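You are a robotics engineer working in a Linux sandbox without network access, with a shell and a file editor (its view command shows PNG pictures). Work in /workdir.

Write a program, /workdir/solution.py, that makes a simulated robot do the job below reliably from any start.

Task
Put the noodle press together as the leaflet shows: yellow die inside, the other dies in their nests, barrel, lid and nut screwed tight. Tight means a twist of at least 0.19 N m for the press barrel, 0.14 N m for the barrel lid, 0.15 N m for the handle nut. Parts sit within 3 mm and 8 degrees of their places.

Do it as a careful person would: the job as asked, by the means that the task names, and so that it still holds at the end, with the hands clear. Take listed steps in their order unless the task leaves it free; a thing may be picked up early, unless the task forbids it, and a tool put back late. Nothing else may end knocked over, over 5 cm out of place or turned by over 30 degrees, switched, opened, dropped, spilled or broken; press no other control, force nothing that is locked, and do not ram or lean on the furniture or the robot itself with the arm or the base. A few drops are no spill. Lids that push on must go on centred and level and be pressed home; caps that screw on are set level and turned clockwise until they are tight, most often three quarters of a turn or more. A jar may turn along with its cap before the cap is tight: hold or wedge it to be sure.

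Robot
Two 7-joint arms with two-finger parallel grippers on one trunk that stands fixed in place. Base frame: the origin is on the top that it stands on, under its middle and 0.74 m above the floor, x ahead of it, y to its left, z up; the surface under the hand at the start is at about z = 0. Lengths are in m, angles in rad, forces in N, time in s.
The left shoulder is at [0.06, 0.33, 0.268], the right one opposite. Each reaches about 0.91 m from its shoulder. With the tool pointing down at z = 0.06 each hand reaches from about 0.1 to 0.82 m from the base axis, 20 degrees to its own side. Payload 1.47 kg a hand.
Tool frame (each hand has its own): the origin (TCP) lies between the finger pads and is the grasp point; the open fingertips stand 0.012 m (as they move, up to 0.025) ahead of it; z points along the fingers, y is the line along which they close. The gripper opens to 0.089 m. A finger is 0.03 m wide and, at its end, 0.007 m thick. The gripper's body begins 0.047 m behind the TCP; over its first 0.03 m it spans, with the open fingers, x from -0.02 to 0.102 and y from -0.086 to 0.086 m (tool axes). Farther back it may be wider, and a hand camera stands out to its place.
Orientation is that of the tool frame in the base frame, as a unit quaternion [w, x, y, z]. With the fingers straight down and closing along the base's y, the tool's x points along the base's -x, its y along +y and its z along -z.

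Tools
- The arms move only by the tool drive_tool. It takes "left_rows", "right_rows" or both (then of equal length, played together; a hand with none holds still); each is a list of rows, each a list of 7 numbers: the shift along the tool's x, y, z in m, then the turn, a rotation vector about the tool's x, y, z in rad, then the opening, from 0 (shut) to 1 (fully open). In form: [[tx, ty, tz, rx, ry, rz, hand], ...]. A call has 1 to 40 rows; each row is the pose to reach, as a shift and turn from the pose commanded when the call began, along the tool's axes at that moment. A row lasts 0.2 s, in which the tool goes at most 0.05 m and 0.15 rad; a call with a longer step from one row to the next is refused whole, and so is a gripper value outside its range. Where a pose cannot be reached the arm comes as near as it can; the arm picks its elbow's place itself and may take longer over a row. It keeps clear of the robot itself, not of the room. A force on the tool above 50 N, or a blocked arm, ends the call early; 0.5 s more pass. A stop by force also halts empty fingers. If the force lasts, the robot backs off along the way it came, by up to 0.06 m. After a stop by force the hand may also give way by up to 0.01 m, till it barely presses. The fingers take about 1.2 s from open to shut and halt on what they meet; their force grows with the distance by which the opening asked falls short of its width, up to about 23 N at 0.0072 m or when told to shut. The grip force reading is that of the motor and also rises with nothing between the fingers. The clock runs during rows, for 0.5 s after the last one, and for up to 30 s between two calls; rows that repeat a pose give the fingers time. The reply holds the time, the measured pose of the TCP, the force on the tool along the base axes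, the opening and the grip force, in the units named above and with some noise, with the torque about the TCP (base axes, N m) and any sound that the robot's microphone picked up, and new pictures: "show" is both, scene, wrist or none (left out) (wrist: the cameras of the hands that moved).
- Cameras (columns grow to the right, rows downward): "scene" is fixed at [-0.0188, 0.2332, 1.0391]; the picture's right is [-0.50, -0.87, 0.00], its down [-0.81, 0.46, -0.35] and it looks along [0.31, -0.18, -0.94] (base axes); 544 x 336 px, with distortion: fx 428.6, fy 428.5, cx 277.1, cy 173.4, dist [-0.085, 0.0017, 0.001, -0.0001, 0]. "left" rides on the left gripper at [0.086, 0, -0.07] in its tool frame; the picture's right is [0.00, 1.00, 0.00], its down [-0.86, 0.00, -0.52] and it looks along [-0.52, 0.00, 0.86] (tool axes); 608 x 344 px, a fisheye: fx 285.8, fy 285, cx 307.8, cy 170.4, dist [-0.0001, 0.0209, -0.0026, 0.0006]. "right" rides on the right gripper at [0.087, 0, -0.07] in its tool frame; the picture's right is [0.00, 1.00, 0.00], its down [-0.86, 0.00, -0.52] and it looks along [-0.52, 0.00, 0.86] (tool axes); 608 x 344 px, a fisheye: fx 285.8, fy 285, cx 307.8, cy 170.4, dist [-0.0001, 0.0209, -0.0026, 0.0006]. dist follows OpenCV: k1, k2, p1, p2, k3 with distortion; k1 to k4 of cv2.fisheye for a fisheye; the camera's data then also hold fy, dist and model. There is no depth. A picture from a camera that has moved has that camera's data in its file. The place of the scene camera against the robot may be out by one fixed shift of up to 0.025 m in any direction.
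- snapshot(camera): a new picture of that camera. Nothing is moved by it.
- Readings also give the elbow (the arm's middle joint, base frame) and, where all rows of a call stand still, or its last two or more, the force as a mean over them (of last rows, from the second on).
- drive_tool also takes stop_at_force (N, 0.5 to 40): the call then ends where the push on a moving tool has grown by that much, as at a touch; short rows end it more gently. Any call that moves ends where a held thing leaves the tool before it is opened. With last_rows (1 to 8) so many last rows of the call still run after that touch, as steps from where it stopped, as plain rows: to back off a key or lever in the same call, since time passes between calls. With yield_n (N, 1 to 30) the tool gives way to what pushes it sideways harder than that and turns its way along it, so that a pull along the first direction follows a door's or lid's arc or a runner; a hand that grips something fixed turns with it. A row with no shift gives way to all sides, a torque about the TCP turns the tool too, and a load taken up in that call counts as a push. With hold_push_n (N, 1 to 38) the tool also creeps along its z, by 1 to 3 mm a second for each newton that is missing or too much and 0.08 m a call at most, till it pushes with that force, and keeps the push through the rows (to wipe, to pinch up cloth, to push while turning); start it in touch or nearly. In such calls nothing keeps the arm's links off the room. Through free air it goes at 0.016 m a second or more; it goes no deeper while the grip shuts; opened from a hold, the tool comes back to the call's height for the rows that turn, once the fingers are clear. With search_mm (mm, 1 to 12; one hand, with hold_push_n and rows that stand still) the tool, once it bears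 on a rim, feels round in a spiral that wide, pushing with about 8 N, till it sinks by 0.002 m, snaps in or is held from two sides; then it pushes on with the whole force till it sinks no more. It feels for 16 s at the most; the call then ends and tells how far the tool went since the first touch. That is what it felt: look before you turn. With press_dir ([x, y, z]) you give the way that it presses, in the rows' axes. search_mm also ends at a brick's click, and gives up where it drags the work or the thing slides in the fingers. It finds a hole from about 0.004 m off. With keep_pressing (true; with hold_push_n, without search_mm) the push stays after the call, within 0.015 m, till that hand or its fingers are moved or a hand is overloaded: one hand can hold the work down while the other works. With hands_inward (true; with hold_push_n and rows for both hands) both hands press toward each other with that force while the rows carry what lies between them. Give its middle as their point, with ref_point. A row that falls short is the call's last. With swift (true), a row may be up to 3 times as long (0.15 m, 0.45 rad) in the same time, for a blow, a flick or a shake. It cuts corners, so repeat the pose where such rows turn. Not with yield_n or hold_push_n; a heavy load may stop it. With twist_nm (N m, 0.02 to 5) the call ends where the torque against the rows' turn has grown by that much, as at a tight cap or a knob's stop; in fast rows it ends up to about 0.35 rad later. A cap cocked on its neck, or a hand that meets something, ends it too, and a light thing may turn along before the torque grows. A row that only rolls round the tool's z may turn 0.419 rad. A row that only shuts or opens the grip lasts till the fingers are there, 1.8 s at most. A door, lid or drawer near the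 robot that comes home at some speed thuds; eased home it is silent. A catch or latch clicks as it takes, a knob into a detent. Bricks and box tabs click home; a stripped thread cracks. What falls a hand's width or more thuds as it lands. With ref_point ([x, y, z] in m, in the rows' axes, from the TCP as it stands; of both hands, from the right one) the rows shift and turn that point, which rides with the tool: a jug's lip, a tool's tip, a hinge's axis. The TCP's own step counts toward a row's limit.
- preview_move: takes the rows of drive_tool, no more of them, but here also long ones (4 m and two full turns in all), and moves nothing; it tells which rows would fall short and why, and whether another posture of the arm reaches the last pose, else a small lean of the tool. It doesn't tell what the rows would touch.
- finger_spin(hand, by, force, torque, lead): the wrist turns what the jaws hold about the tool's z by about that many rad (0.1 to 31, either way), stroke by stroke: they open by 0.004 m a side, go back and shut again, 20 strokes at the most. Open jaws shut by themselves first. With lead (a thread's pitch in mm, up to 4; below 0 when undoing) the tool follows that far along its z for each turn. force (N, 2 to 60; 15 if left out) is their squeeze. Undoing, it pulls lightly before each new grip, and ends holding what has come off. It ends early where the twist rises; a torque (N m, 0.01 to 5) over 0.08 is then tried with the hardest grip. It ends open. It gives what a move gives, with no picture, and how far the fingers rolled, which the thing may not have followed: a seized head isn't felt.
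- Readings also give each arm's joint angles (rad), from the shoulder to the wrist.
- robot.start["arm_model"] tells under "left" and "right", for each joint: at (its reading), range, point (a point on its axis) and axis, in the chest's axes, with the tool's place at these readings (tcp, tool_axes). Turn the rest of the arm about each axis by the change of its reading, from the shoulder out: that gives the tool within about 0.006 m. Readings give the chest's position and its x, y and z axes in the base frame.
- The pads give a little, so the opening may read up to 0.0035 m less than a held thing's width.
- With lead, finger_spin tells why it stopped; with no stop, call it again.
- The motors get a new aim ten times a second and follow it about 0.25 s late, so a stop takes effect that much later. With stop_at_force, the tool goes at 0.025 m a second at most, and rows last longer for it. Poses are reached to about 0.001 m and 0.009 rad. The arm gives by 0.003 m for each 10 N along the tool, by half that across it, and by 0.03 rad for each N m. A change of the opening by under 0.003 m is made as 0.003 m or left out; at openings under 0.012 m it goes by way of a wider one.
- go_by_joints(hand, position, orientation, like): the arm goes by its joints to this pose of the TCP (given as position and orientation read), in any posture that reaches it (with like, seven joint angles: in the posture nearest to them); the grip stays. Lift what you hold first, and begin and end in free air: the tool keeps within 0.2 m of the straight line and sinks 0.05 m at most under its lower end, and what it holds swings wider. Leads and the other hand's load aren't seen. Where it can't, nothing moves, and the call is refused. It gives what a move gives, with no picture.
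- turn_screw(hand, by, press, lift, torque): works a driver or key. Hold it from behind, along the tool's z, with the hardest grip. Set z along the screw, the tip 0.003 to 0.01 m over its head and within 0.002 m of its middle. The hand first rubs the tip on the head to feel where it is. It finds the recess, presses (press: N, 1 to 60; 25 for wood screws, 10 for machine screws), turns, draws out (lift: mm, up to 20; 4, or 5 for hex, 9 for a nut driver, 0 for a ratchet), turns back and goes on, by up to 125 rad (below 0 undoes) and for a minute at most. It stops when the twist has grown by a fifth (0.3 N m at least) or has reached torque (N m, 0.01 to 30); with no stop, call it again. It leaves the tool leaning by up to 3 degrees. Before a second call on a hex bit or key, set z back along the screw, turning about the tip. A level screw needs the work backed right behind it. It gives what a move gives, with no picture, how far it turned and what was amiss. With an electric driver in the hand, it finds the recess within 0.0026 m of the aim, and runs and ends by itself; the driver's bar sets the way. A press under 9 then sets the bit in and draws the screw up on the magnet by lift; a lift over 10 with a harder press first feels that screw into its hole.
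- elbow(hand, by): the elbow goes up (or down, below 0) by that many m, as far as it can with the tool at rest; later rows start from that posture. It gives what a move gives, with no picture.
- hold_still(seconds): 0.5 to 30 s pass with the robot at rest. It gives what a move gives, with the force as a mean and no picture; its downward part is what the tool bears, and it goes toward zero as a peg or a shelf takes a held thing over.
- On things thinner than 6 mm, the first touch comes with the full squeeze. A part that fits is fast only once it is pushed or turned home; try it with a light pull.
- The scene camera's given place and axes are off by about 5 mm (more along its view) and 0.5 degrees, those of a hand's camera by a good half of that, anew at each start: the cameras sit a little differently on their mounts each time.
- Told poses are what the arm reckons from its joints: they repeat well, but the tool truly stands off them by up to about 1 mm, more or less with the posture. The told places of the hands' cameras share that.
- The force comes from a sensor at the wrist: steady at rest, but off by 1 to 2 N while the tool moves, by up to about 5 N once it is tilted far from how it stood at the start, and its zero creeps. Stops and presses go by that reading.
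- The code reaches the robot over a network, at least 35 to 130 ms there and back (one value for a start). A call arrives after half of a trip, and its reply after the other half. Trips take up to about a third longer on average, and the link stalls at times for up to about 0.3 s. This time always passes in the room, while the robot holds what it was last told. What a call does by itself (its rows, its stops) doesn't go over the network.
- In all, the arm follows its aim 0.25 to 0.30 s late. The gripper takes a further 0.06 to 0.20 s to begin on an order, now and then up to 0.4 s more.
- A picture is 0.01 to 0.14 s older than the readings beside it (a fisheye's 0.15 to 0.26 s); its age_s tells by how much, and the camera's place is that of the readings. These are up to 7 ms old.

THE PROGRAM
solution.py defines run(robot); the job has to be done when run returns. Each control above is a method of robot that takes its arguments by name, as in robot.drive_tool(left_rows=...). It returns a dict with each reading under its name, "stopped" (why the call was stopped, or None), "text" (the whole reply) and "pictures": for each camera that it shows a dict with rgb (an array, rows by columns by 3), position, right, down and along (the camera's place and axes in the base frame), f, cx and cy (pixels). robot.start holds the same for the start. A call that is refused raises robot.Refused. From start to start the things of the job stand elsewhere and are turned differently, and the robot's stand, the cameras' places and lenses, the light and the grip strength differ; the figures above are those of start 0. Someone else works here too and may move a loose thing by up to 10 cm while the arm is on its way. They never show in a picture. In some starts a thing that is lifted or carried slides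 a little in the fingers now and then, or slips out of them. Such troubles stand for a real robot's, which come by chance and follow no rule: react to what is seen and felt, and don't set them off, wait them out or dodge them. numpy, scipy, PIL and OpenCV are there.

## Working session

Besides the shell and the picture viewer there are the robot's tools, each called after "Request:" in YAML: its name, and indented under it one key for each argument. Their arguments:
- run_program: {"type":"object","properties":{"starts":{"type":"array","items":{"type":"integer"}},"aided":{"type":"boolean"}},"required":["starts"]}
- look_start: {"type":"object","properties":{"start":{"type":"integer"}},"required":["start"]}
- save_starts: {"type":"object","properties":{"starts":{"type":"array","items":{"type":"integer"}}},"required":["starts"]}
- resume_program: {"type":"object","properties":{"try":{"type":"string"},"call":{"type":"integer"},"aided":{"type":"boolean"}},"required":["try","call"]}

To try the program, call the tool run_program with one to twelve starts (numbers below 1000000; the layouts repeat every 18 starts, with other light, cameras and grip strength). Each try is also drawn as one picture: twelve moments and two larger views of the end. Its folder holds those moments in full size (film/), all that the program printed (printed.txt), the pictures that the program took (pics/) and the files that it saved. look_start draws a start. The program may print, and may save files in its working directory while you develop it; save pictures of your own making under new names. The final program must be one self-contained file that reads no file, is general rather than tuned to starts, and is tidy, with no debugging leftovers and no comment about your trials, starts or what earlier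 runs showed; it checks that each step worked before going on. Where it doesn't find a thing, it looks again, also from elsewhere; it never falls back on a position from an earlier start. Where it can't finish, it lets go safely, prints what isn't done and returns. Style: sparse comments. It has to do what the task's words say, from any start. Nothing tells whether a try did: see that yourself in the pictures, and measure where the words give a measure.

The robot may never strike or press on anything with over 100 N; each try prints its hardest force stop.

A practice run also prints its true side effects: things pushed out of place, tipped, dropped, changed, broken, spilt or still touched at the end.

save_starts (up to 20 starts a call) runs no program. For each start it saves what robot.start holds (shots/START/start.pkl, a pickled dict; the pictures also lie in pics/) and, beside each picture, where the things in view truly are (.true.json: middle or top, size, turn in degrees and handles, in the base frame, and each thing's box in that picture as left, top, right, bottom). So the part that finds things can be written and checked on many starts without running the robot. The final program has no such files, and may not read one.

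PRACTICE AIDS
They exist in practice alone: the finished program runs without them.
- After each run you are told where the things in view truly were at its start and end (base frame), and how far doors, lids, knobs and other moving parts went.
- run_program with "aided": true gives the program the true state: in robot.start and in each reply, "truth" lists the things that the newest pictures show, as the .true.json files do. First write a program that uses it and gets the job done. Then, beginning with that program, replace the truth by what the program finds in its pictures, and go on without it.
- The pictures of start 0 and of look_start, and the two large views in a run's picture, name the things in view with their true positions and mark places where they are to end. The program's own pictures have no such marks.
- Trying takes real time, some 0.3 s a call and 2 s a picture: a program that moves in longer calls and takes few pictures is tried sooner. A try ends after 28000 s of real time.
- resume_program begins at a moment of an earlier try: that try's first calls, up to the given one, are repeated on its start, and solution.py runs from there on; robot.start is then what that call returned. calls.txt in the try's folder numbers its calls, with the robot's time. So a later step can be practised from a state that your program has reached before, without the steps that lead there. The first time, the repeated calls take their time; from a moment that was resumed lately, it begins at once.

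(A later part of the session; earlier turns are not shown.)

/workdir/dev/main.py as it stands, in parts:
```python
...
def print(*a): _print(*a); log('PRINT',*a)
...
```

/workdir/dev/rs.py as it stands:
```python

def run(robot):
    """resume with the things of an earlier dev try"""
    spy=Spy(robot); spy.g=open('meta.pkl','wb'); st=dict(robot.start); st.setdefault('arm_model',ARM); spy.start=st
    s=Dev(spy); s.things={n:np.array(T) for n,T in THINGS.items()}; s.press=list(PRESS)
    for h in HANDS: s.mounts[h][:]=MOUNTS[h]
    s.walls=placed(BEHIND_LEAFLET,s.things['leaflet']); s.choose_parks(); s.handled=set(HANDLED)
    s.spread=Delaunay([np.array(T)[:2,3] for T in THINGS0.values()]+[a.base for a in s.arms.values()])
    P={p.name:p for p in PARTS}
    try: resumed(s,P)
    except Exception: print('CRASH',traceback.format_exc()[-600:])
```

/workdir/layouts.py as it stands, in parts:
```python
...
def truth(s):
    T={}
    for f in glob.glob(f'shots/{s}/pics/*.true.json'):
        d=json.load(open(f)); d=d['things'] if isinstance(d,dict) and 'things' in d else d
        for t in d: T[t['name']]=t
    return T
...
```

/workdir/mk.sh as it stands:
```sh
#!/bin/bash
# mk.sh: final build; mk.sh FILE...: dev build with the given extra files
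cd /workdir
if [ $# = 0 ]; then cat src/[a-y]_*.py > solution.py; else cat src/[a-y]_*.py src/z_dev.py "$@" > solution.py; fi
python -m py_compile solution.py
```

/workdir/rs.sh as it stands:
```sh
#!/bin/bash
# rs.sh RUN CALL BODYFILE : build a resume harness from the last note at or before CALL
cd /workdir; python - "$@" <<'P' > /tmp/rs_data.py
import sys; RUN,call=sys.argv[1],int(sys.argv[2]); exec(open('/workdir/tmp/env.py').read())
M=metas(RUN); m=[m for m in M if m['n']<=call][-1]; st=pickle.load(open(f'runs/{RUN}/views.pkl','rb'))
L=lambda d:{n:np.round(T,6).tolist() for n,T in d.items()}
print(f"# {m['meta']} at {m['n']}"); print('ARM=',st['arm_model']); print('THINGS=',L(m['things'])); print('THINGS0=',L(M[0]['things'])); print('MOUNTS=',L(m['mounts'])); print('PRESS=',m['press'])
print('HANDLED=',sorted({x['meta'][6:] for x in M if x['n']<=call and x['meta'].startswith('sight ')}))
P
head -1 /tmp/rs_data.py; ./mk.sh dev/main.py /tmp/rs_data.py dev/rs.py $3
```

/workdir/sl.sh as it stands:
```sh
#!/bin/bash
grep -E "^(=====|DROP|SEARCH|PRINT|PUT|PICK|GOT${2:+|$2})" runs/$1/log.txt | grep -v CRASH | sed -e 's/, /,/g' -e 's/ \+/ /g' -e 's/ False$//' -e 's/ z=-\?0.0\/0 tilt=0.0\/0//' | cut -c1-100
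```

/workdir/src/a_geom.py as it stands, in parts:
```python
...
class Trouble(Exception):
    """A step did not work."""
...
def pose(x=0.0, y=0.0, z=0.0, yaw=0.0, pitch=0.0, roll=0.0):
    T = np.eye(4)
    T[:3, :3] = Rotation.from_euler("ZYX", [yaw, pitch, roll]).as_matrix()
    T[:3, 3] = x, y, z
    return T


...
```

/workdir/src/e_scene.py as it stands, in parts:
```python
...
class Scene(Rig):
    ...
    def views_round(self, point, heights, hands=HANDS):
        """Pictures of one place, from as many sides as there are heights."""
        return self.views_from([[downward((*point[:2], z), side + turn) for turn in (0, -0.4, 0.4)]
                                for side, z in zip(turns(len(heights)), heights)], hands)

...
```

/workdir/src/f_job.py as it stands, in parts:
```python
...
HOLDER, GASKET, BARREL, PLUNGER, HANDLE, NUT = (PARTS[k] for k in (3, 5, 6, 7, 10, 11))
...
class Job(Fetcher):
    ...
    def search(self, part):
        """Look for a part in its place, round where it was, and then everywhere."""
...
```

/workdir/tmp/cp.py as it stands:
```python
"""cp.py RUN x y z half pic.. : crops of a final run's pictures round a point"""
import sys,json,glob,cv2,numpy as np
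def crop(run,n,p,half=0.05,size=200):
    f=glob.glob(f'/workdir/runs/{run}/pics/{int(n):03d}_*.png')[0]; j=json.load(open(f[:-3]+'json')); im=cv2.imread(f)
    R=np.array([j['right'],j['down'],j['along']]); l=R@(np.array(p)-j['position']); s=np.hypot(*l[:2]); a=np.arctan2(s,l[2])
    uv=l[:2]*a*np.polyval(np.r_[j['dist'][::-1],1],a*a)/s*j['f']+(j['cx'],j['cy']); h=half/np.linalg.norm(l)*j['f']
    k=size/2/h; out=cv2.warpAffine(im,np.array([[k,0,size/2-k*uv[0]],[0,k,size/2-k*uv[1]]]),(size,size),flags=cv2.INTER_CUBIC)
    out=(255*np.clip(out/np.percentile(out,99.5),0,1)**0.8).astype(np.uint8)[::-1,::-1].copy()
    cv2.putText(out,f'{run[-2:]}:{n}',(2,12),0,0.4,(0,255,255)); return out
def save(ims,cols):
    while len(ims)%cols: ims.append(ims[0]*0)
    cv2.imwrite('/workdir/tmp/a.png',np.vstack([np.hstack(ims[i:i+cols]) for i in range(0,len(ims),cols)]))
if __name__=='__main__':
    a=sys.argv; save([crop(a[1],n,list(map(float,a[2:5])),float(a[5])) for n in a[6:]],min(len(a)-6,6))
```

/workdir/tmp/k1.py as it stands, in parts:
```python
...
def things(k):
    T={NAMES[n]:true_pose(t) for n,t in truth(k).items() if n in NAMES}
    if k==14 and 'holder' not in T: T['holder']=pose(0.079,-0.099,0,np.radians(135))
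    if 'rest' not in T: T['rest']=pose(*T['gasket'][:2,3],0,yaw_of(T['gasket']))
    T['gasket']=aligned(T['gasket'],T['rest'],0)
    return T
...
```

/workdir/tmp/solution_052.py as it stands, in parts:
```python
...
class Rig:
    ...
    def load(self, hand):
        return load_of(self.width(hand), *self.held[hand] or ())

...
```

Request:
run_program:
  starts: [1000,1001,1002,1003,1004,1005]

```text
start 1000: the program ran to its end; ended at 1499 s after 525 calls; force stops 0; side effects: none; picture: runs/052_start1000/film.png
truly, at the start (base frame, m): press stand middle [0.394, 0.181, 0.04], turned -59.0 degrees; thin noodle die middle [0.499, 0.411, 0.005], turned -86.0 degrees; flat noodle die middle [0.194, 0.224, 0.005], turned -35.0 degrees; thick noodle die middle [0.395, 0.404, 0.005], turned -75.0 degrees; wide noodle die middle [0.285, 0.369, 0.005], turned -57.0 degrees; die holder middle [0.119, 0.465, 0.015], turned 128.0 degrees; barrel gasket middle [0.255, 0.574, 0.017], turned -124.0 degrees; press plunger middle [0.319, -0.165, 0.066], turned 80.0 degrees; buffer ring middle [0.199, 0.155, 0.006], turned 7.0 degrees; press handle middle [0.278, -0.323, 0.008], turned -158.0 degrees; press barrel middle [0.205, 0.06, 0.028], turned 100.0 degrees; barrel lid middle [0.327, -0.05, 0.009], turned -69.0 degrees; handle nut middle [0.245, -0.24, 0.009], turned -49.0 degrees; leaflet middle [0.643, 0.109, 0.133], turned -91.0 degrees; wooden rest middle [0.255, 0.574, 0.007], turned -124.0 degrees
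truly, at the end (base frame, m): press stand middle [0.394, 0.181, 0.04], turned -59.0 degrees; flat noodle die middle [0.319, 0.211, 0.015], turned 118.0 degrees; thick noodle die middle [0.352, 0.155, 0.015], turned -164.0 degrees; wide noodle die middle [0.384, 0.1, 0.015], turned -59.0 degrees; die holder middle [0.425, 0.2, 0.079], turned -60.0 degrees; buffer ring middle [0.425, 0.2, 0.177], turned 57.0 degrees; press handle middle [0.425, 0.201, 0.195], turned 121.0 degrees; press barrel middle [0.425, 0.2, 0.126], turned 178.0 degrees; barrel lid middle [0.425, 0.2, 0.162], turned 117.0 degrees; handle nut middle [0.425, 0.201, 0.211], turned 79.0 degrees; wooden rest middle [0.255, 0.573, 0.007], turned -124.0 degrees
the press is put together

start 1001: the program ran to its end; ended at 1586 s after 550 calls; force stops 0; side effects: none; picture: runs/052_start1001/film.png
truly, at the start (base frame, m): press stand middle [0.401, -0.102, 0.04], turned 4.0 degrees; thin noodle die middle [0.205, -0.043, 0.005], turned 44.0 degrees; flat noodle die middle [0.495, 0.198, 0.005], turned -103.0 degrees; thick noodle die middle [0.526, 0.045, 0.005], turned -101.0 degrees; wide noodle die middle [0.425, 0.106, 0.005], turned -32.0 degrees; die holder middle [0.131, 0.199, 0.015], turned -79.0 degrees; barrel gasket middle [0.259, 0.156, 0.017], turned -106.0 degrees; press plunger middle [0.267, -0.588, 0.066], turned -155.0 degrees; buffer ring middle [0.465, -0.364, 0.006], turned 104.0 degrees; press handle middle [0.269, -0.263, 0.008], turned 16.0 degrees; press barrel middle [0.358, -0.418, 0.028], turned -165.0 degrees; barrel lid middle [0.475, -0.621, 0.009], turned 105.0 degrees; handle nut middle [0.291, -0.494, 0.009], turned -80.0 degrees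; leaflet middle [0.648, -0.219, 0.133], turned -94.0 degrees; wooden rest middle [0.259, 0.156, 0.007], turned -106.0 degrees
truly, at the end (base frame, m): press stand middle [0.401, -0.102, 0.04], turned 4.0 degrees; flat noodle die middle [0.34, -0.156, 0.015], turned -176.0 degrees; thick noodle die middle [0.404, -0.151, 0.015], turned -47.0 degrees; wide noodle die middle [0.468, -0.147, 0.015], turned -176.0 degrees; die holder middle [0.399, -0.066, 0.079], turned 4.0 degrees; press plunger middle [0.399, -0.065, 0.147], turned 177.0 degrees; buffer ring middle [0.399, -0.065, 0.177], turned 107.0 degrees; press handle middle [0.399, -0.065, 0.195], turned -177.0 degrees; press barrel middle [0.399, -0.066, 0.126], turned -55.0 degrees; barrel lid middle [0.399, -0.066, 0.162], turned 2.0 degrees; handle nut middle [0.399, -0.065, 0.211], turned 160.0 degrees
the right hand cannot bring the barrel to its place
the lid is not where it was
the press is put together

start 1002: the program ran to its end; ended at 1446 s after 505 calls; force stops 0; side effects: none; picture: runs/052_start1002/film.png
truly, at the start (base frame, m): press stand middle [0.393, -0.198, 0.04], turned 94.0 degrees; thin noodle die middle [0.326, 0.048, 0.005], turned -143.0 degrees; flat noodle die middle [0.446, -0.032, 0.005], turned 132.0 degrees; thick noodle die middle [0.237, -0.042, 0.005], turned 41.0 degrees; wide noodle die middle [0.596, 0.047, 0.005], turned 77.0 degrees; die holder middle [0.149, 0.123, 0.015], turned 167.0 degrees; barrel gasket middle [0.348, 0.153, 0.017], turned -126.0 degrees; press plunger middle [0.327, -0.659, 0.066], turned 63.0 degrees; buffer ring middle [0.51, -0.598, 0.006], turned 28.0 degrees; press handle middle [0.322, -0.446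, 0.008], turned -92.0 degrees; press barrel middle [0.454, -0.431, 0.028], turned 34.0 degrees; barrel lid middle [0.221, -0.456, 0.009], turned 121.0 degrees; handle nut middle [0.174, -0.532, 0.009], turned 106.0 degrees; leaflet middle [0.658, -0.247, 0.133], turned -92.0 degrees; wooden rest middle [0.348, 0.153, 0.007], turned -126.0 degrees
truly, at the end (base frame, m): press stand middle [0.393, -0.198, 0.04], turned 94.0 degrees; flat noodle die middle [0.446, -0.258, 0.015], turned 94.0 degrees; thick noodle die middle [0.441, -0.195, 0.015], turned 42.0 degrees; wide noodle die middle [0.437, -0.131, 0.015], turned -85.0 degrees; die holder middle [0.356, -0.201, 0.079], turned -85.0 degrees; buffer ring middle [0.356, -0.202, 0.177], turned 173.0 degrees; press handle middle [0.356, -0.202, 0.195], turned 94.0 degrees; press barrel middle [0.356, -0.201, 0.126], turned 43.0 degrees; barrel lid middle [0.356, -0.201, 0.162], turned 115.0 degrees; handle nut middle [0.356, -0.202, 0.211], turned 127.0 degrees
the press is put together

start 1003: the program ran to its end; ended at 4728 s after 2147 calls; force stops 0; side effects: none; picture: runs/052_start1003/film.png
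truly, at the start (base frame, m): press stand middle [0.41, 0.03, 0.04], turned -71.0 degrees; thin noodle die middle [0.243, 0.147, 0.005], turned 163.0 degrees; flat noodle die middle [0.322, 0.266, 0.005], turned 147.0 degrees; thick noodle die middle [0.236, 0.349, 0.005], turned 43.0 degrees; wide noodle die middle [0.426, 0.211, 0.005], turned 107.0 degrees; die holder middle [0.257, 0.552, 0.015], turned 130.0 degrees; barrel gasket middle [0.448, 0.438, 0.017], turned -113.0 degrees; press plunger middle [0.559, -0.301, 0.066], turned 123.0 degrees; buffer ring middle [0.245, -0.046, 0.006], turned 55.0 degrees; press handle middle [0.438, -0.397, 0.008], turned -97.0 degrees; press barrel middle [0.464, -0.149, 0.028], turned 14.0 degrees; barrel lid middle [0.221, -0.142, 0.009], turned -41.0 degrees; handle nut middle [0.244, -0.234, 0.009], turned -81.0 degrees; wooden rest middle [0.448, 0.438, 0.007], turned -113.0 degrees; leaflet middle [0.658, 0.039, 0.133], turned -91.0 degrees
truly, at the end (base frame, m): press stand middle [0.41, 0.03, 0.04], turned -71.0 degrees; flat noodle die middle [0.342, 0.074, 0.015], turned 109.0 degrees; thick noodle die middle [0.364, 0.014, 0.015], turned -174.0 degrees; wide noodle die middle [0.385, -0.046, 0.015], turned 108.0 degrees; die holder middle [0.445, 0.041, 0.079], turned 110.0 degrees; press plunger middle [0.587, -0.013, 0.059], turned -82.0 degrees; buffer ring middle [0.245, -0.046, 0.006], turned 55.0 degrees; press handle middle [0.438, -0.397, 0.008], turned -97.0 degrees; press barrel middle [0.445, 0.041, 0.126], turned -172.0 degrees; barrel lid middle [0.221, -0.142, 0.009], turned -41.0 degrees; handle nut middle [0.244, -0.234, 0.009], turned -81.0 degrees
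the plunger slipped out
the fingers did not close on the plunger
the fingers did not close on the plunger
the plunger is not where it was
no hand gets at the plunger
the plunger is not to be seen
no hand gets at the plunger
the plunger is not to be seen
no hand gets at the plunger
no hand gets at the plunger
no hand gets at the plunger
a viewpoint was left out: the left arm left its way (None)
the plunger is not to be seen
not done: plunger, lid, buffer ring, handle, nut

start 1004: the program ran to its end; ended at 1903 s after 648 calls; force stops 0; side effects: none; picture: runs/052_start1004/film.png
truly, at the start (base frame, m): press stand middle [0.266, -0.186, 0.04], turned 74.0 degrees; thin noodle die middle [0.281, 0.091, 0.005], turned -179.0 degrees; flat noodle die middle [-0.037, -0.171, 0.005], turned 129.0 degrees; thick noodle die middle [0.149, 0.015, 0.005], turned -143.0 degrees; wide noodle die middle [0.034, 0.183, 0.005], turned 170.0 degrees; die holder middle [0.079, -0.099, 0.015], turned 135.0 degrees; barrel gasket middle [0.116, 0.11, 0.017], turned -48.0 degrees; press plunger middle [0.48, -0.21, 0.066], turned -125.0 degrees; buffer ring middle [0.387, -0.432, 0.006], turned -56.0 degrees; press handle middle [0.581, -0.169, 0.008], turned -87.0 degrees; press barrel middle [0.414, -0.059, 0.028], turned 43.0 degrees; barrel lid middle [0.599, -0.525, 0.009], turned 69.0 degrees; handle nut middle [0.316, -0.4, 0.009], turned 98.0 degrees; leaflet middle [0.578, 0.078, 0.133], turned -44.0 degrees; wooden rest middle [0.116, 0.11, 0.007], turned -48.0 degrees
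truly, at the end (base frame, m): press stand middle [0.266, -0.186, 0.04], turned 74.0 degrees; flat noodle die middle [0.296, -0.261, 0.015], turned -112.0 degrees; thick noodle die middle [0.314, -0.199, 0.015], turned -82.0 degrees; wide noodle die middle [0.331, -0.138, 0.015], turned 77.0 degrees; die holder middle [0.231, -0.177, 0.079], turned -105.0 degrees; buffer ring middle [0.231, -0.177, 0.177], turned 74.0 degrees; press handle middle [0.231, -0.177, 0.195], turned 74.0 degrees; press barrel middle [0.231, -0.177, 0.126], turned -177.0 degrees; barrel lid middle [0.231, -0.177, 0.162], turned 14.0 degrees; handle nut middle [0.231, -0.177, 0.211], turned 71.0 degrees
turning failed: it turns too hard, or the strokes slip, at about 0.19 N m
the nut does not seem to sit in its place
the nut does not seem to sit in its place
the press is put together

start 1005: the program ran to its end; ended at 1447 s after 508 calls; force stops 0; side effects: none; picture: runs/052_start1005/film.png
truly, at the start (base frame, m): press stand middle [0.354, -0.004, 0.04], turned -177.0 degrees; thin noodle die middle [0.169, 0.137, 0.005], turned 14.0 degrees; flat noodle die middle [0.403, 0.264, 0.005], turned 96.0 degrees; thick noodle die middle [0.208, 0.258, 0.005], turned -150.0 degrees; wide noodle die middle [0.362, 0.171, 0.005], turned 150.0 degrees; die holder middle [0.258, 0.357, 0.015], turned -161.0 degrees; barrel gasket middle [0.407, 0.374, 0.017], turned -96.0 degrees; press plunger middle [0.184, -0.161, 0.066], turned 146.0 degrees; buffer ring middle [0.363, -0.224, 0.006], turned 8.0 degrees; press handle middle [0.305, -0.319, 0.008], turned 120.0 degrees; press barrel middle [0.479, -0.357, 0.028], turned 49.0 degrees; barrel lid middle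 [0.159, 0.008, 0.009], turned 40.0 degrees; handle nut middle [0.266, -0.151, 0.009], turned -137.0 degrees; leaflet middle [0.623, -0.081, 0.133], turned -91.0 degrees; wooden rest middle [0.407, 0.374, 0.007], turned -96.0 degrees
truly, at the end (base frame, m): press stand middle [0.354, -0.004, 0.04], turned -177.0 degrees; flat noodle die middle [0.416, 0.048, 0.015], turned -178.0 degrees; thick noodle die middle [0.352, 0.045, 0.015], turned 80.0 degrees; wide noodle die middle [0.288, 0.042, 0.015], turned -177.0 degrees; die holder middle [0.355, -0.041, 0.079], turned -176.0 degrees; buffer ring middle [0.354, -0.041, 0.177], turned -89.0 degrees; press handle middle [0.354, -0.041, 0.195], turned 2.0 degrees; press barrel middle [0.355, -0.041, 0.126], turned -51.0 degrees; barrel lid middle [0.355, -0.041, 0.162], turned 128.0 degrees; handle nut middle [0.354, -0.041, 0.211], turned 120.0 degrees
the press is put together
```

```bash
cd /workdir; ls runs/052_start1003/film; ls runs/052_start1003/pics/*.png | wc -l; python - <<'E'
import json,glob
for f in sorted(glob.glob('/workdir/runs/052_start1003/pics/*.json'))[55:130]:
    j=json.load(open(f)); print(f.split('/')[-1][:-5],[round(x,2) for x in j['position']],end='; ')
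print(j.keys())
E
```

```text
00_0s.png
01_78s.png
02_203s.png
03_398s.png
04_805s.png
05_1102s.png
06_1672s.png
07_2301s.png
08_2994s.png
09_3495s.png
10_4080s.png
11_4728s.png
463
1122_left [0.39, 0.24, 0.42]; 1125_left [0.44, -0.16, 0.42]; 1134_right [0.37, 0.23, 0.43]; 1137_right [0.41, -0.33, 0.43]; 1140_right [0.41, -0.44, 0.43]; 1148_left [0.51, -0.1, 0.24]; 1153_left [0.59, 0.02, 0.24]; 1163_right [0.59, -0.15, 0.24]; 1165_right [0.67, -0.1, 0.24]; 1176_left [0.16, -0.15, 0.33]; 1178_left [0.24, -0.23, 0.33]; 117_right [0.32, 0.16, 0.25]; 1181_left [0.24, -0.06, 0.33]; 1193_right [0.32, -0.11, 0.33]; 1200_left [0.47, -0.03, 0.33]; 1202_left [0.63, 0.03, 0.32]; 1209_right [0.58, -0.08, 0.33]; 1212_right [0.51, 0.08, 0.33]; 1220_left [0.53, -0.04, 0.35]; 1222_left [0.64, -0.08, 0.35]; 1224_left [0.69, -0.0, 0.35]; 1226_left [0.64, 0.07, 0.35]; 1230_left [0.44, 0.02, 0.26]; 1233_left [0.4, 0.18, 0.26]; 1242_right [0.32, 0.13, 0.26]; 1244_right [0.48, 0.13, 0.26]; 1248_right [0.46, -0.04, 0.31]; 1251_right [0.51, -0.09, 0.31]; 1253_right [0.62, 0.03, 0.31]; 1255_right [0.54, 0.08, 0.31]; 1262_left [0.36, 0.08, 0.31]; 1264_left [0.42, -0.0, 0.31]; 1266_left [0.53, 0.11, 0.31]; 1268_left [0.41, 0.16, 0.31]; 126_right [0.32, 0.37, 0.25]; 1271_left [0.37, -0.02, 0.38]; 1275_left [0.41, 0.09, 0.38]; 1282_right [0.45, -0.07, 0.38]; 1284_right [0.53, 0.05, 0.38]; 1290_left [0.32, 0.51, 0.43]; 1294_left [0.42, -0.05, 0.43]; 1297_left [0.37, -0.16, 0.42]; 1299_left [0.32, 0.12, 0.43]; 129_right [0.32, 0.37, 0.13]; 1302_left [0.42, 0.4, 0.43]; 1305_left [0.44, 0.23, 0.42]; 1312_right [0.42, 0.23, 0.43]; 1315_right [0.36, -0.33, 0.43]; 1318_right [0.31, -0.44, 0.43]; 1320_right [0.44, -0.16, 0.42]; 1326_left [0.19, 0.89, 0.22]; 1330_left [0.27, 0.8, 0.22]; 1332_left [0.35, 0.85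, 0.22]; 1334_left [0.31, 0.96, 0.22]; 1341_left [0.55, -0.19, 0.22]; 1351_right [0.5, -0.08, 0.22]; 1353_right [0.58, -0.03, 0.22]; 1361_left [0.46, -0.01, 0.32]; 1363_left [0.54, -0.09, 0.32]; 1370_right [0.62, -0.04, 0.32]; 1372_right [0.51, 0.07, 0.32]; 1378_left [0.41, 0.62, 0.42]; 1382_left [0.41, 0.23, 0.42]; 1386_left [0.27, 0.23, 0.43]; 1390_left [0.28, 0.63, 0.43]; 1393_left [-0.03, 0.51, 0.43]; 139_right [0.28, 0.05, 0.15]; 1403_left [0.02, 0.23, 0.43]; 1412_right [0.45, -0.16, 0.42]; 1416_right [0.4, -0.55, 0.42]; 1421_right [0.16, -0.55, 0.43]; 1426_right [0.27, -0.16, 0.43]; 1429_right [0.02, -0.05, 0.43]; 1438_right [-0.09, -0.32, 0.43]; 1445_left [0.5, -0.14, 0.22]; dict_keys(['position', 'right', 'down', 'along', 'f', 'cx', 'cy', 'fy', 'dist', 'model', 'age_s'])
```

View /workdir/runs/052_start1003/film.png

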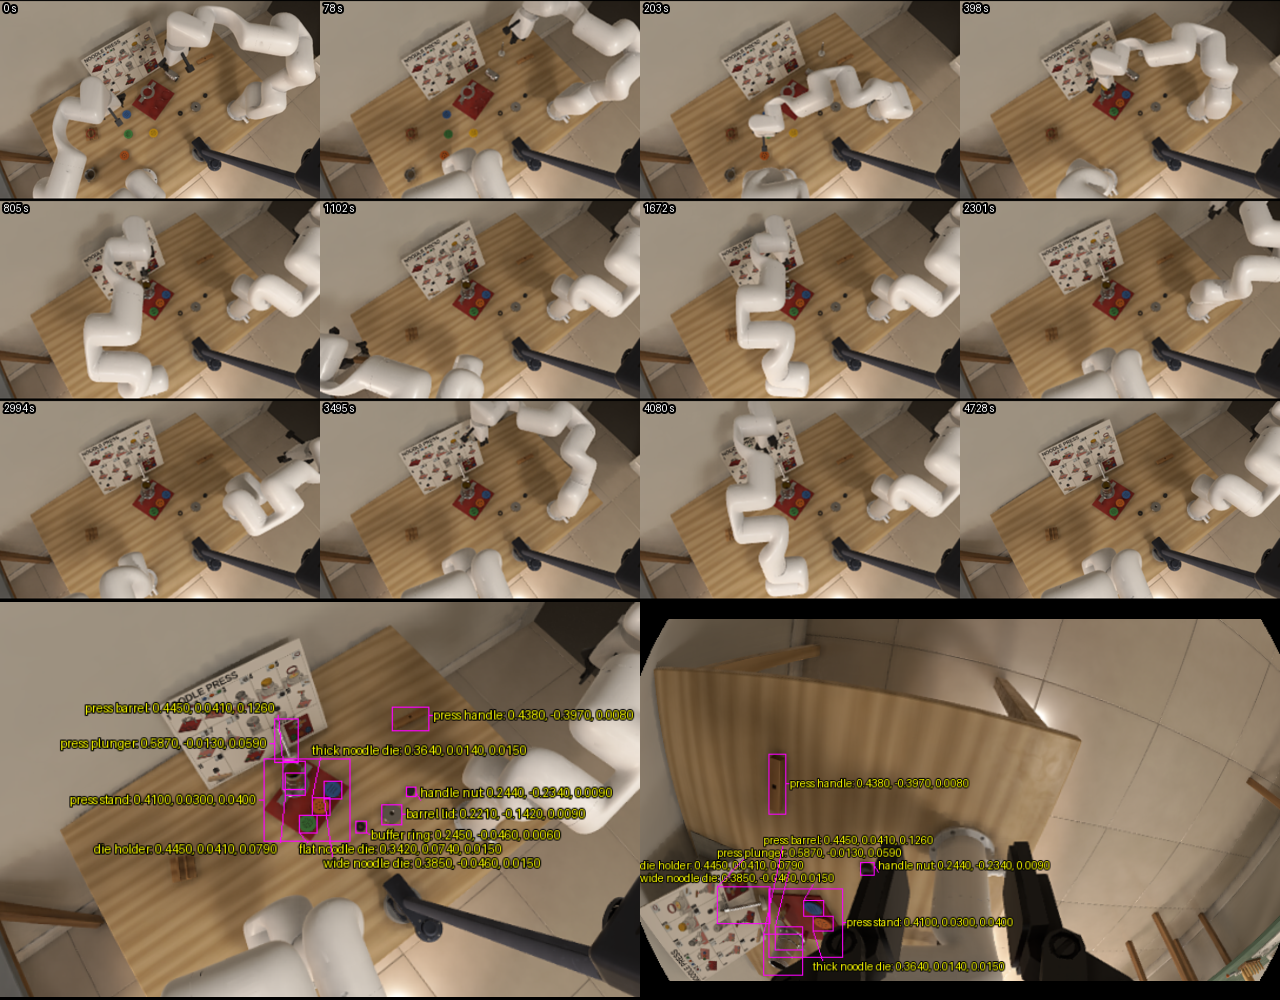

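```bash
cd /workdir; cat > tmp/ls.py <<'E'
"""ls.py RUN a b : list pictures of a final run"""
import json,glob,sys,numpy as np
def pics(run):
    F=glob.glob(f'/workdir/runs/{run}/pics/*.json'); return sorted((int(f.split('/')[-1].split('_')[0]),f.split('_')[-1][0],json.load(open(f))) for f in F if not f.split('/')[-1].startswith('000'))
if __name__=='__main__':
  for n,h,j in pics(sys.argv[1]):
    if int(sys.argv[2])<=n<=int(sys.argv[3]):
        R=np.array([j['right'],j['down'],j['along']]).T; x=R@[0,-0.86,-0.52]; z=R@[0,-0.52,0.86]; p=j['position']-0.0865*x+0.07*z
        print(f"{n}{h} {p[0]:.2f},{p[1]:.2f},{p[2]:.2f}",end='; ')
E
python tmp/ls.py 052_start1003 270 700
```

```text
280l 0.34,-0.21,0.22; 282l 0.34,-0.21,0.13; 288l 0.45,0.04,0.20; 295l 0.45,0.04,0.23; 304r 0.45,0.04,0.23; 333r 0.45,0.04,0.23; 336r 0.56,-0.30,0.27; 338r 0.56,-0.30,0.18; 352l 0.45,0.04,0.32; 354l 0.45,0.04,0.32; 356l 0.44,0.04,0.32; 359l 0.45,0.04,0.36; 361l 0.45,0.04,0.36; 363l 0.45,0.04,0.36; 366l 0.45,0.04,0.36; 370l 0.56,-0.01,0.24; 373l 0.56,-0.01,0.24; 375l 0.56,-0.01,0.24; 383r 0.56,-0.01,0.24; 391l 0.57,-0.07,0.15; 400r 0.57,-0.07,0.15; 402r 0.57,-0.07,0.15; 405r 0.57,-0.07,0.15; 415l 0.57,-0.11,0.15; 424r 0.57,-0.11,0.15; 426r 0.57,-0.11,0.15; 429r 0.57,-0.11,0.15; 441l 0.25,-0.13,0.25; 443l 0.25,-0.13,0.25; 445l 0.24,-0.13,0.25; 456r 0.24,-0.13,0.25; 461r 0.59,-0.04,0.28; 464r 0.58,-0.02,0.19; 475l 0.45,0.04,0.32; 482r 0.45,0.04,0.32; 485r 0.45,0.04,0.32; 494l 0.54,-0.00,0.28; 496l 0.54,-0.00,0.28; 503r 0.54,-0.00,0.28; 505r 0.54,-0.00,0.28; 513l 0.55,-0.01,0.26; 515l 0.55,-0.01,0.25; 517l 0.55,-0.01,0.25; 519l 0.55,-0.01,0.25; 522l 0.57,-0.07,0.15; 526l 0.57,-0.07,0.15; 535r 0.57,-0.07,0.15; 538r 0.57,-0.07,0.15; 550l 0.25,-0.18,0.17; 552l 0.25,-0.18,0.17; 554l 0.25,-0.18,0.17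; 556l 0.25,-0.18,0.17; 566r 0.59,-0.15,0.24; 569r 0.58,-0.15,0.24; 571r 0.58,-0.15,0.24; 574r 0.58,-0.15,0.24; 577r 0.59,-0.24,0.27; 579r 0.61,-0.20,0.18; 585r 0.58,-0.16,0.28; 588r 0.58,-0.16,0.28; 590r 0.57,-0.16,0.28; 592r 0.57,-0.16,0.28; 599l 0.43,0.07,0.25; 602l 0.43,0.07,0.25; 610r 0.43,0.07,0.25; 613r 0.43,0.08,0.25; 621l 0.45,0.07,0.24; 623l 0.45,0.07,0.24; 630r 0.45,0.07,0.24; 632r 0.45,0.07,0.24; 640l 0.51,0.04,0.18; 647r 0.51,0.04,0.18; 649r 0.51,0.04,0.18; 651r 0.51,0.04,0.18; 653r 0.53,-0.01,0.25; 656r 0.53,-0.01,0.25; 658r 0.53,-0.01,0.25; 660r 0.53,-0.01,0.25; 668l 0.40,0.18,0.27; 672l 0.45,0.04,0.32; 674l 0.45,0.04,0.32; 677l 0.45,0.04,0.32; 680l 0.44,0.07,0.27; 682l 0.44,0.07,0.27; 689r 0.44,0.07,0.27; 691r 0.44,0.07,0.27; 699l 0.58,-0.07,0.15; 
```

```bash
cd /workdir; python tmp/cp.py 052_start1003 0.575 -0.02 0.045 0.11 352 370 373 375 383 391 461 464 494 496 503 505 513 515 517 519 522 653; sed -n '336,345p;461,470p' runs/052_start1003/calls.txt | tr '\n' ';'
```

```text
336 856.4 s go_by_joints;337 858.8 s go_by_joints;338 861.4 s go_by_joints;339 864.0 s go_by_joints;340 866.5 s go_by_joints;341 868.4 s go_by_joints;342 869.2 s drive_tool;343 870.6 s go_by_joints;344 872.4 s go_by_joints;345 874.3 s go_by_joints;461 1110.9 s drive_tool;462 1114.0 s go_by_joints;463 1114.9 s drive_tool;464 1116.7 s go_by_joints;465 1117.5 s drive_tool;466 1121.8 s go_by_joints;467 1124.8 s go_by_joints;468 1125.6 s drive_tool;469 1128.8 s go_by_joints;470 1131.8 s go_by_joints;
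```

View /workdir/tmp/a.png

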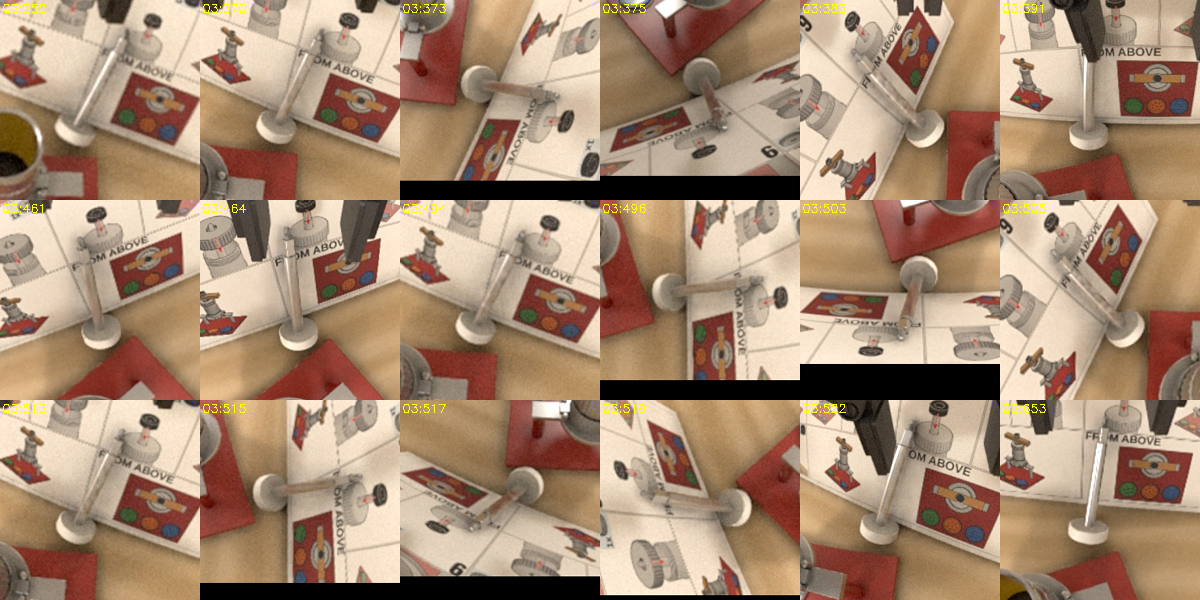

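```bash
cd /workdir; python tmp/ls.py 052_start1004 470 700; echo; grep -n "finger_spin" runs/052_start1004/calls.txt | tail -32 | cut -d: -f2 | awk '{printf "%s@%s ",$1,$2}'; echo; grep -h "finge" runs/051_start135/log.txt | tail -26 | cut -c1-330 | sed -e 's/p=\[[^]]*, /z=/' -e 's/F=.* w=/w=/' | tail -8
```

```text
472r 0.23,-0.18,0.28; 478r 0.23,-0.18,0.28; 483r 0.58,-0.17,0.18; 485r 0.58,-0.17,0.07; 492r 0.23,-0.18,0.28; 501r 0.23,-0.18,0.28; 506r 0.32,-0.40,0.18; 509r 0.32,-0.40,0.07; 517r 0.23,-0.18,0.28; 523r 0.23,-0.18,0.28; 540l 0.23,-0.18,0.28; 610l 0.23,-0.18,0.28; 620l 0.23,-0.18,0.33; 631r 0.23,-0.18,0.33; 633r 0.23,-0.18,0.33; 649l 0.23,-0.18,0.28; 660l 0.23,-0.18,0.33; 663l 0.23,-0.18,0.33; 673r 0.23,-0.18,0.33; 688l 0.23,-0.18,0.28; 
383@979.6 385@991.8 387@1004.2 389@1016.3 391@1028.8 393@1041.2 395@1058.0 397@1071.3 487@1268.7 489@1286.6 491@1304.6 493@1322.6 495@1341.0 497@1359.1 499@1377.2 501@1395.1 503@1413.0 505@1431.4 507@1449.0 509@1467.0 511@1484.9 513@1503.1 515@1520.8 517@1538.7 519@1556.4 521@1574.6 523@1592.5 525@1617.2 628@1849.6 630@1864.3 634@1875.0 636@1882.5 
#538 finge l t=1490.2 z=0.2329] w=0.0381 g=0.1 q7=-1.513 Tz=-0.02 {'by': 1.9634954084936207, 'force': 20, 'torque': 0.22, 'lead': 1}  ['fingers rolled: 1.955']
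#540 finge l t=1502.2 z=0.2325] w=0.0381 g=0.1 q7=-1.508 Tz=-0.01 {'by': 1.9634954084936207, 'force': 20, 'torque': 0.22, 'lead': 1}  ['fingers rolled: 1.955']
#542 finge l t=1514.6 z=0.2322] w=0.0381 g=0.1 q7=-1.517 Tz=-0.02 {'by': 1.9634954084936207, 'force': 20, 'torque': 0.22, 'lead': 1}  ['fingers rolled: 1.955']
#544 finge l t=1529.8 z=0.2321] w=0.0381 g=0.1 q7=-1.515 Tz=0.0 {'by': 1.9634954084936207, 'force': 20, 'torque': 0.22, 'lead': 1}  ['fingers rolled: 1.955']
#546 finge l t=1546.0 z=0.2324] w=0.0384 g=0.0 q7=0.37 Tz=0.0 {'by': 1.9634954084936207, 'force': 20, 'torque': 0.22, 'lead': 1} the twist at the wrist rose to the torque asked for ['fingers rolled: 0.017']
#548 finge l t=1559.1 z=0.2322] w=0.0384 g=0.2 q7=0.286 Tz=-0.01 {'by': 1.0, 'force': 20, 'torque': 0.22, 'lead': 1} the twist at the wrist rose to the torque asked for ['fingers rolled: 0.017']
#552 finge l t=1569.3 z=0.2318] w=0.0388 g=0.1 q7=-0.466 Tz=-0.01 {'by': np.float64(0.916297857297023), 'force': 20}  ['fingers rolled: 0.908']
#554 finge l t=1578.1 z=0.232] w=0.0388 g=0.0 q7=-0.461 Tz=-0.01 {'by': np.float64(0.916297857297023), 'force': 20}  ['fingers rolled: 0.908']
```

```bash
cd /workdir; python tmp/cp.py 052_start1004 0.231 -0.177 0.20 0.07 517 523 540 610 620 631 633 649 660 663 673 688; ls runs/052_start1004/pics | grep png | sort -n | tail -3; sed -n '480,488p;523,560p' runs/052_start1004/calls.txt | awk '{printf "%s@%s:%s ",$1,$2,substr($4,1,2)}'
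```

```text
673_right.png
688_left.png
702_left.png
480@1240.1:go 481@1242.2:go 482@1244.3:go 483@1246.0:go 484@1248.2:go 485@1249.9:dr 486@1253.3:dr 487@1268.7:fi 488@1271.0:dr 523@1592.5:fi 524@1594.8:dr 525@1617.2:fi 526@1619.5:dr 527@1620.8:dr 528@1621.9:dr 529@1623.2:dr 530@1624.2:dr 531@1626.8:dr 532@1629.0:go 533@1630.4:go 534@1631.9:go 535@1633.4:go 536@1634.9:go 537@1637.1:go 538@1639.3:go 539@1641.2:go 540@1642.4:go 541@1644.7:dr 542@1646.8:dr 543@1648.2:dr 544@1652.3:go 545@1653.8:go 546@1655.3:go 547@1657.8:go 548@1660.2:go 549@1662.7:go 550@1663.6:dr 551@1665.5:dr 552@1666.7:dr 553@1667.8:dr 554@1676.3:go 555@1678.5:go 556@1680.1:go 557@1681.9:go 558@1685.1:go 559@1686.0:dr 560@1690.4:go 
```

View /workdir/tmp/a.png

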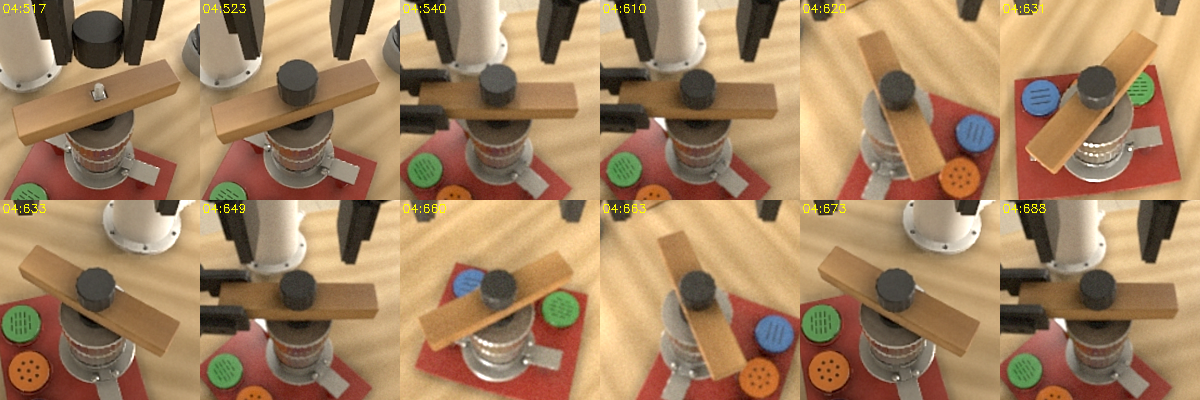

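```bash
cd /workdir; cat > /tmp/lim.py <<'E'

_Dev=Dev
class Dev(_Dev):
    def mount(s,p):
        if p is PLUNGER and s.attempt>=2: raise Trouble('limit')
        return super().mount(p)
E
./mk.sh dev/main.py /tmp/lim.py
```

```text
(no output)
```

Request:
run_program:
  starts: [1003,1004]
  aided: true

```text
start 1003: the program ran to its end; ended at 1637 s after 598 calls; force stops 0; side effects: none; picture: runs/053_start1003/film.png
truly, at the start (base frame, m): press stand middle [0.41, 0.03, 0.04], turned -71.0 degrees; thin noodle die middle [0.243, 0.147, 0.005], turned 163.0 degrees; flat noodle die middle [0.322, 0.266, 0.005], turned 147.0 degrees; thick noodle die middle [0.236, 0.349, 0.005], turned 43.0 degrees; wide noodle die middle [0.426, 0.211, 0.005], turned 107.0 degrees; die holder middle [0.257, 0.552, 0.015], turned 130.0 degrees; barrel gasket middle [0.448, 0.438, 0.017], turned -113.0 degrees; press plunger middle [0.559, -0.301, 0.066], turned 123.0 degrees; buffer ring middle [0.245, -0.046, 0.006], turned 55.0 degrees; press handle middle [0.438, -0.397, 0.008], turned -97.0 degrees; press barrel middle [0.464, -0.149, 0.028], turned 14.0 degrees; barrel lid middle [0.221, -0.142, 0.009], turned -41.0 degrees; handle nut middle [0.244, -0.234, 0.009], turned -81.0 degrees; wooden rest middle [0.448, 0.438, 0.007], turned -113.0 degrees; leaflet middle [0.658, 0.039, 0.133], turned -91.0 degrees
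truly, at the end (base frame, m): press stand middle [0.41, 0.03, 0.04], turned -71.0 degrees; flat noodle die middle [0.342, 0.074, 0.015], turned 107.0 degrees; thick noodle die middle [0.364, 0.014, 0.015], turned 32.0 degrees; wide noodle die middle [0.385, -0.047, 0.015], turned 109.0 degrees; die holder middle [0.446, 0.041, 0.079], turned 110.0 degrees; buffer ring middle [0.446, 0.041, 0.177], turned 92.0 degrees; press handle middle [0.446, 0.041, 0.195], turned 109.0 degrees; press barrel middle [0.446, 0.041, 0.126], turned -164.0 degrees; barrel lid middle [0.446, 0.041, 0.162], turned 171.0 degrees; handle nut middle [0.446, 0.041, 0.211], turned -146.0 degrees
the lid slipped out
the handle slipped out
no hand gets at the handle
the right arm left its way (None)
the press is put together

start 1004: the program ran to its end; ended at 1885 s after 693 calls; force stops 0; side effects: none; picture: runs/053_start1004/film.png
truly, at the start (base frame, m): press stand middle [0.266, -0.186, 0.04], turned 74.0 degrees; thin noodle die middle [0.281, 0.091, 0.005], turned -179.0 degrees; flat noodle die middle [-0.037, -0.171, 0.005], turned 129.0 degrees; thick noodle die middle [0.149, 0.015, 0.005], turned -143.0 degrees; wide noodle die middle [0.034, 0.183, 0.005], turned 170.0 degrees; die holder middle [0.079, -0.099, 0.015], turned 135.0 degrees; barrel gasket middle [0.116, 0.11, 0.017], turned -48.0 degrees; press plunger middle [0.48, -0.21, 0.066], turned -125.0 degrees; buffer ring middle [0.387, -0.432, 0.006], turned -56.0 degrees; press handle middle [0.581, -0.169, 0.008], turned -87.0 degrees; press barrel middle [0.414, -0.059, 0.028], turned 43.0 degrees; barrel lid middle [0.599, -0.525, 0.009], turned 69.0 degrees; handle nut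 middle [0.316, -0.4, 0.009], turned 98.0 degrees; leaflet middle [0.578, 0.078, 0.133], turned -44.0 degrees; wooden rest middle [0.116, 0.11, 0.007], turned -48.0 degrees
truly, at the end (base frame, m): press stand middle [0.266, -0.186, 0.04], turned 74.0 degrees; flat noodle die middle [0.296, -0.261, 0.015], turned -98.0 degrees; thick noodle die middle [0.313, -0.2, 0.015], turned -80.0 degrees; wide noodle die middle [0.331, -0.138, 0.015], turned 75.0 degrees; die holder middle [0.231, -0.177, 0.079], turned 76.0 degrees; buffer ring middle [0.231, -0.177, 0.177], turned -56.0 degrees; press handle middle [0.231, -0.177, 0.195], turned 74.0 degrees; press barrel middle [0.231, -0.177, 0.126], turned -145.0 degrees; barrel lid middle [0.231, -0.177, 0.162], turned 65.0 degrees; handle nut middle [0.231, -0.177, 0.211], turned 148.0 degrees
the blue die slipped out
the yellow die does not seem to sit in its place
the barrel slipped out
the press is put together
```

```bash
cd /workdir; grep -E "^(CHECK|PRESS)" runs/053_start1004/log.txt | tail -8 | sed -e 's/true=.*//' | cut -c1-150; grep -h "finge" runs/053_start1004/log.txt | tail -26 | sed -e 's/p=\[[^]]*, /z=/' -e 's/{.*}//' -e 's/g=.*Tz/Tz/' | sed -n '1,3p;17,26p'; grep -E "^(CHECK|SEARCH|GRIP) yellow" runs/053_start1004/log.txt | cut -c1-170; echo; ./sl.sh 053_start1003 | tail -22; grep -h "^CHECK nut" runs/04[2-8]*/log.txt runs/051*/log.txt | sed -e 's/.* s=//' -e 's/ .*//' | sort -n | head -20 | tr '\n' ' '
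```

```text
CHECK handle err=[1.8, -1.1] z=187.0/187 tilt=0.0/0 yaw=119/119 s=0.58 off [0.1, -0.5] 
PRESS err=[1.5, -0.2] z=0.0/0 tilt=0.0/0 yaw=74/74 s=0.69 change [-0.8, 0.4] axis [ 0.2319 -0.1762]
PRESS err=[1.1, -0.8] z=0.0/0 tilt=0.0/0 yaw=74/74 s=0.67 change [-0.4, -0.4] axis [ 0.2315 -0.1766]
CHECK nut err=[0.4, 0.2] z=209.0/209 tilt=0.0/0 yaw=74/-86 s=0.50 off [-0.1, -0.2] 
PRESS err=[-0.4, -0.7] z=0.0/0 tilt=0.0/0 yaw=74/74 s=0.48 change [-1.5, -0.1] axis [ 0.23   -0.1767]
CHECK nut err=[-0.3, -0.9] z=209.0/209 tilt=0.0/0 yaw=76/-86 s=0.22 off [0.6, -0.2] 
PRESS err=[-0.1, -0.6] z=0.0/0 tilt=0.0/0 yaw=74/74 s=0.47 change [0.3, 0.3] axis [ 0.2303 -0.1764]
CHECK nut err=[-0.5, -0.4] z=203.0/203 tilt=0.0/0 yaw=73/148 s=0.24 off [0.2, -1.0] 
#544 finge l t=1380.5 z=0.1828] F=[1.2, 0.8, 0.6] w=0.0732 Tz=-0.01  the twist at the wrist rose to the torque asked for ['fingers rolled: 0.017']
#546 finge l t=1393.7 z=0.1825] F=[1.7, 0.7, 0.6] w=0.0724 Tz=-0.01  the twist at the wrist rose to the torque asked for ['fingers rolled: 0.017']
#633 finge l t=1581.7 z=0.2372] F=[1.5, 0.5, 0.1] w=0.0388 Tz=0.0   ['fingers rolled: 1.955']
#661 finge l t=1754.2 z=0.2345] F=[1.2, 0.1, -0.1] w=0.0392 Tz=0.0   ['fingers rolled: 1.955']
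#663 finge l t=1766.7 z=0.2336] F=[1.3, 0.2, 0.4] w=0.0388 Tz=0.0   ['fingers rolled: 1.955']
#665 finge l t=1779.4 z=0.2337] F=[1.2, 0.1, -0.1] w=0.0384 Tz=0.0   ['fingers rolled: 1.955']
#667 finge l t=1791.8 z=0.2332] F=[0.9, 0.4, 0.3] w=0.038 Tz=0.0   ['fingers rolled: 1.955']
#669 finge l t=1803.9 z=0.2328] F=[1.2, -0.1, 0.4] w=0.0384 Tz=-0.01   ['fingers rolled: 1.955']
#671 finge l t=1816.1 z=0.2337] F=[1.1, -0.1, 0.6] w=0.0392 Tz=-0.01   ['fingers rolled: 1.955']
#673 finge l t=1832.6 z=0.2327] F=[1.1, 0.1, 0.3] w=0.038 Tz=0.0  the twist at the wrist rose to the torque asked for ['fingers rolled: 0.175']
#675 finge l t=1846.5 z=0.2325] F=[1.1, 0.0, 0.1] w=0.0392 Tz=0.0  the twist at the wrist rose to the torque asked for ['fingers rolled: 0.017']
#679 finge l t=1856.4 z=0.2321] F=[0.9, 0.2, 0.0] w=0.0392 Tz=0.0   ['fingers rolled: 0.384']
#681 finge l t=1863.6 z=0.2329] F=[1.4, 0.1, 0.5] w=0.0384 Tz=0.0   ['fingers rolled: 0.384']
GRIP yellow die err=[-1.0, -0.1] z=131.1/130 tilt=0.1/0 yaw=13/76 s=0.49 ch [0.0] free s=0.50 [0.6, -1.4, 1.1] slide [-1.0, -0.0, 0.0]
CHECK yellow die err=[0.0, 5.6] z=72.0/72 tilt=0.0/0 yaw=67/74 s=0.13 off [-0.2, 5.1] true=[0.23, -0.177, 0.077] z=[0.072, 0.081] yaw=74.0 tilt=0
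CHECK yellow die err=[-0.6, -0.6] z=72.0/72 tilt=0.0/0 yaw=74/74 s=0.15 off [-0.8, -0.8] true=[0.23, -0.177, 0.077] z=[0.072, 0.081] yaw=74.0 tilt=0
SEARCH yellow die err=[0.2, 0.2] z=72.0/72 tilt=0.0/0 yaw=74/74 True

PICK plunger right 0.0 lean 0
===== lid call 302 cpu 96
PICK lid left 0.2 lean 0
PRINT the lid slipped out
SEARCH lid err=[0.7,-0.7] yaw=-35/-46
PICK lid left 0.4 lean 0
===== tighten lid call 370
===== buffer ring call 396 cpu 114
PICK buffer ring left 0.4 lean 0
===== handle call 415 cpu 117
PICK handle right 0.4 lean 0
PRINT the handle slipped out
SEARCH handle err=[0.1,1.2] z=12.1/0 tilt=90.0/90 yaw=77/-103
PRINT no hand gets at the handle
SEARCH handle err=[1.0,1.4] z=0.0/0 tilt=0.0/180 yaw=-103/-103
PICK handle right 0.8 lean 0
===== nut call 499 cpu 146
PICK nut left 0.3 lean 0
===== tighten nut call 526
PRINT the right arm left its way (None)
===== tighten nut call 533
PRINT the press is put together
0.30 0.30 0.30 0.30 0.30 0.31 0.31 0.31 0.31 0.31 0.31 0.32 0.33 0.33 0.34 0.34 0.35 0.35 0.35 0.35 
```

```bash
cd /workdir; sed -n '285,312p' runs/052_start1003/calls.txt | awk '{printf "%s@%s:%s ",$1,$2,substr($4,1,2)}'; grep "^=====" runs/053_start1003/log.txt | sed -n '8,10p'; cat > /tmp/body.py <<'E'
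def resumed(s,P):
    p=P['plunger']; s.doubts,s.tried=[],[]; s.handled.add('plunger'); s.things['plunger']=pose(0.5,-0.05,0); s.attempt=1
    s.search(p)
    t=s.robot.truth['plunger']; log(t)
    s.robot.tag='true close'
    for h in (0.2,0.24): s.views_round(np.array(t['centre']),(h,)*4)
    s.robot.tag='true disc'
    s.views_round(np.array([0.545,-0.01,0]),(0.15,)*4)
E
```

```text
285@739.0:dr 286@740.2:dr 287@741.0:dr 288@743.8:dr 289@747.7:go 290@748.6:dr 291@752.9:dr 292@753.7:dr 293@757.1:dr 294@758.5:dr 295@760.4:dr 296@762.5:go 297@764.0:go 298@765.8:go 299@767.9:go 300@770.3:go 301@772.8:go 302@774.6:go 303@776.2:go 304@778.1:go 305@779.0:dr 306@781.8:go 307@782.6:dr 308@785.4:go 309@786.3:dr 310@791.7:go 311@794.6:go 312@795.5:dr ===== tighten barrel call 252
===== plunger call 284 cpu 94
===== lid call 302 cpu 96
```

```bash
cd /workdir; ./rs.sh 053_start1003 284 /tmp/body.py
```

```text
# place plunger at 284
```

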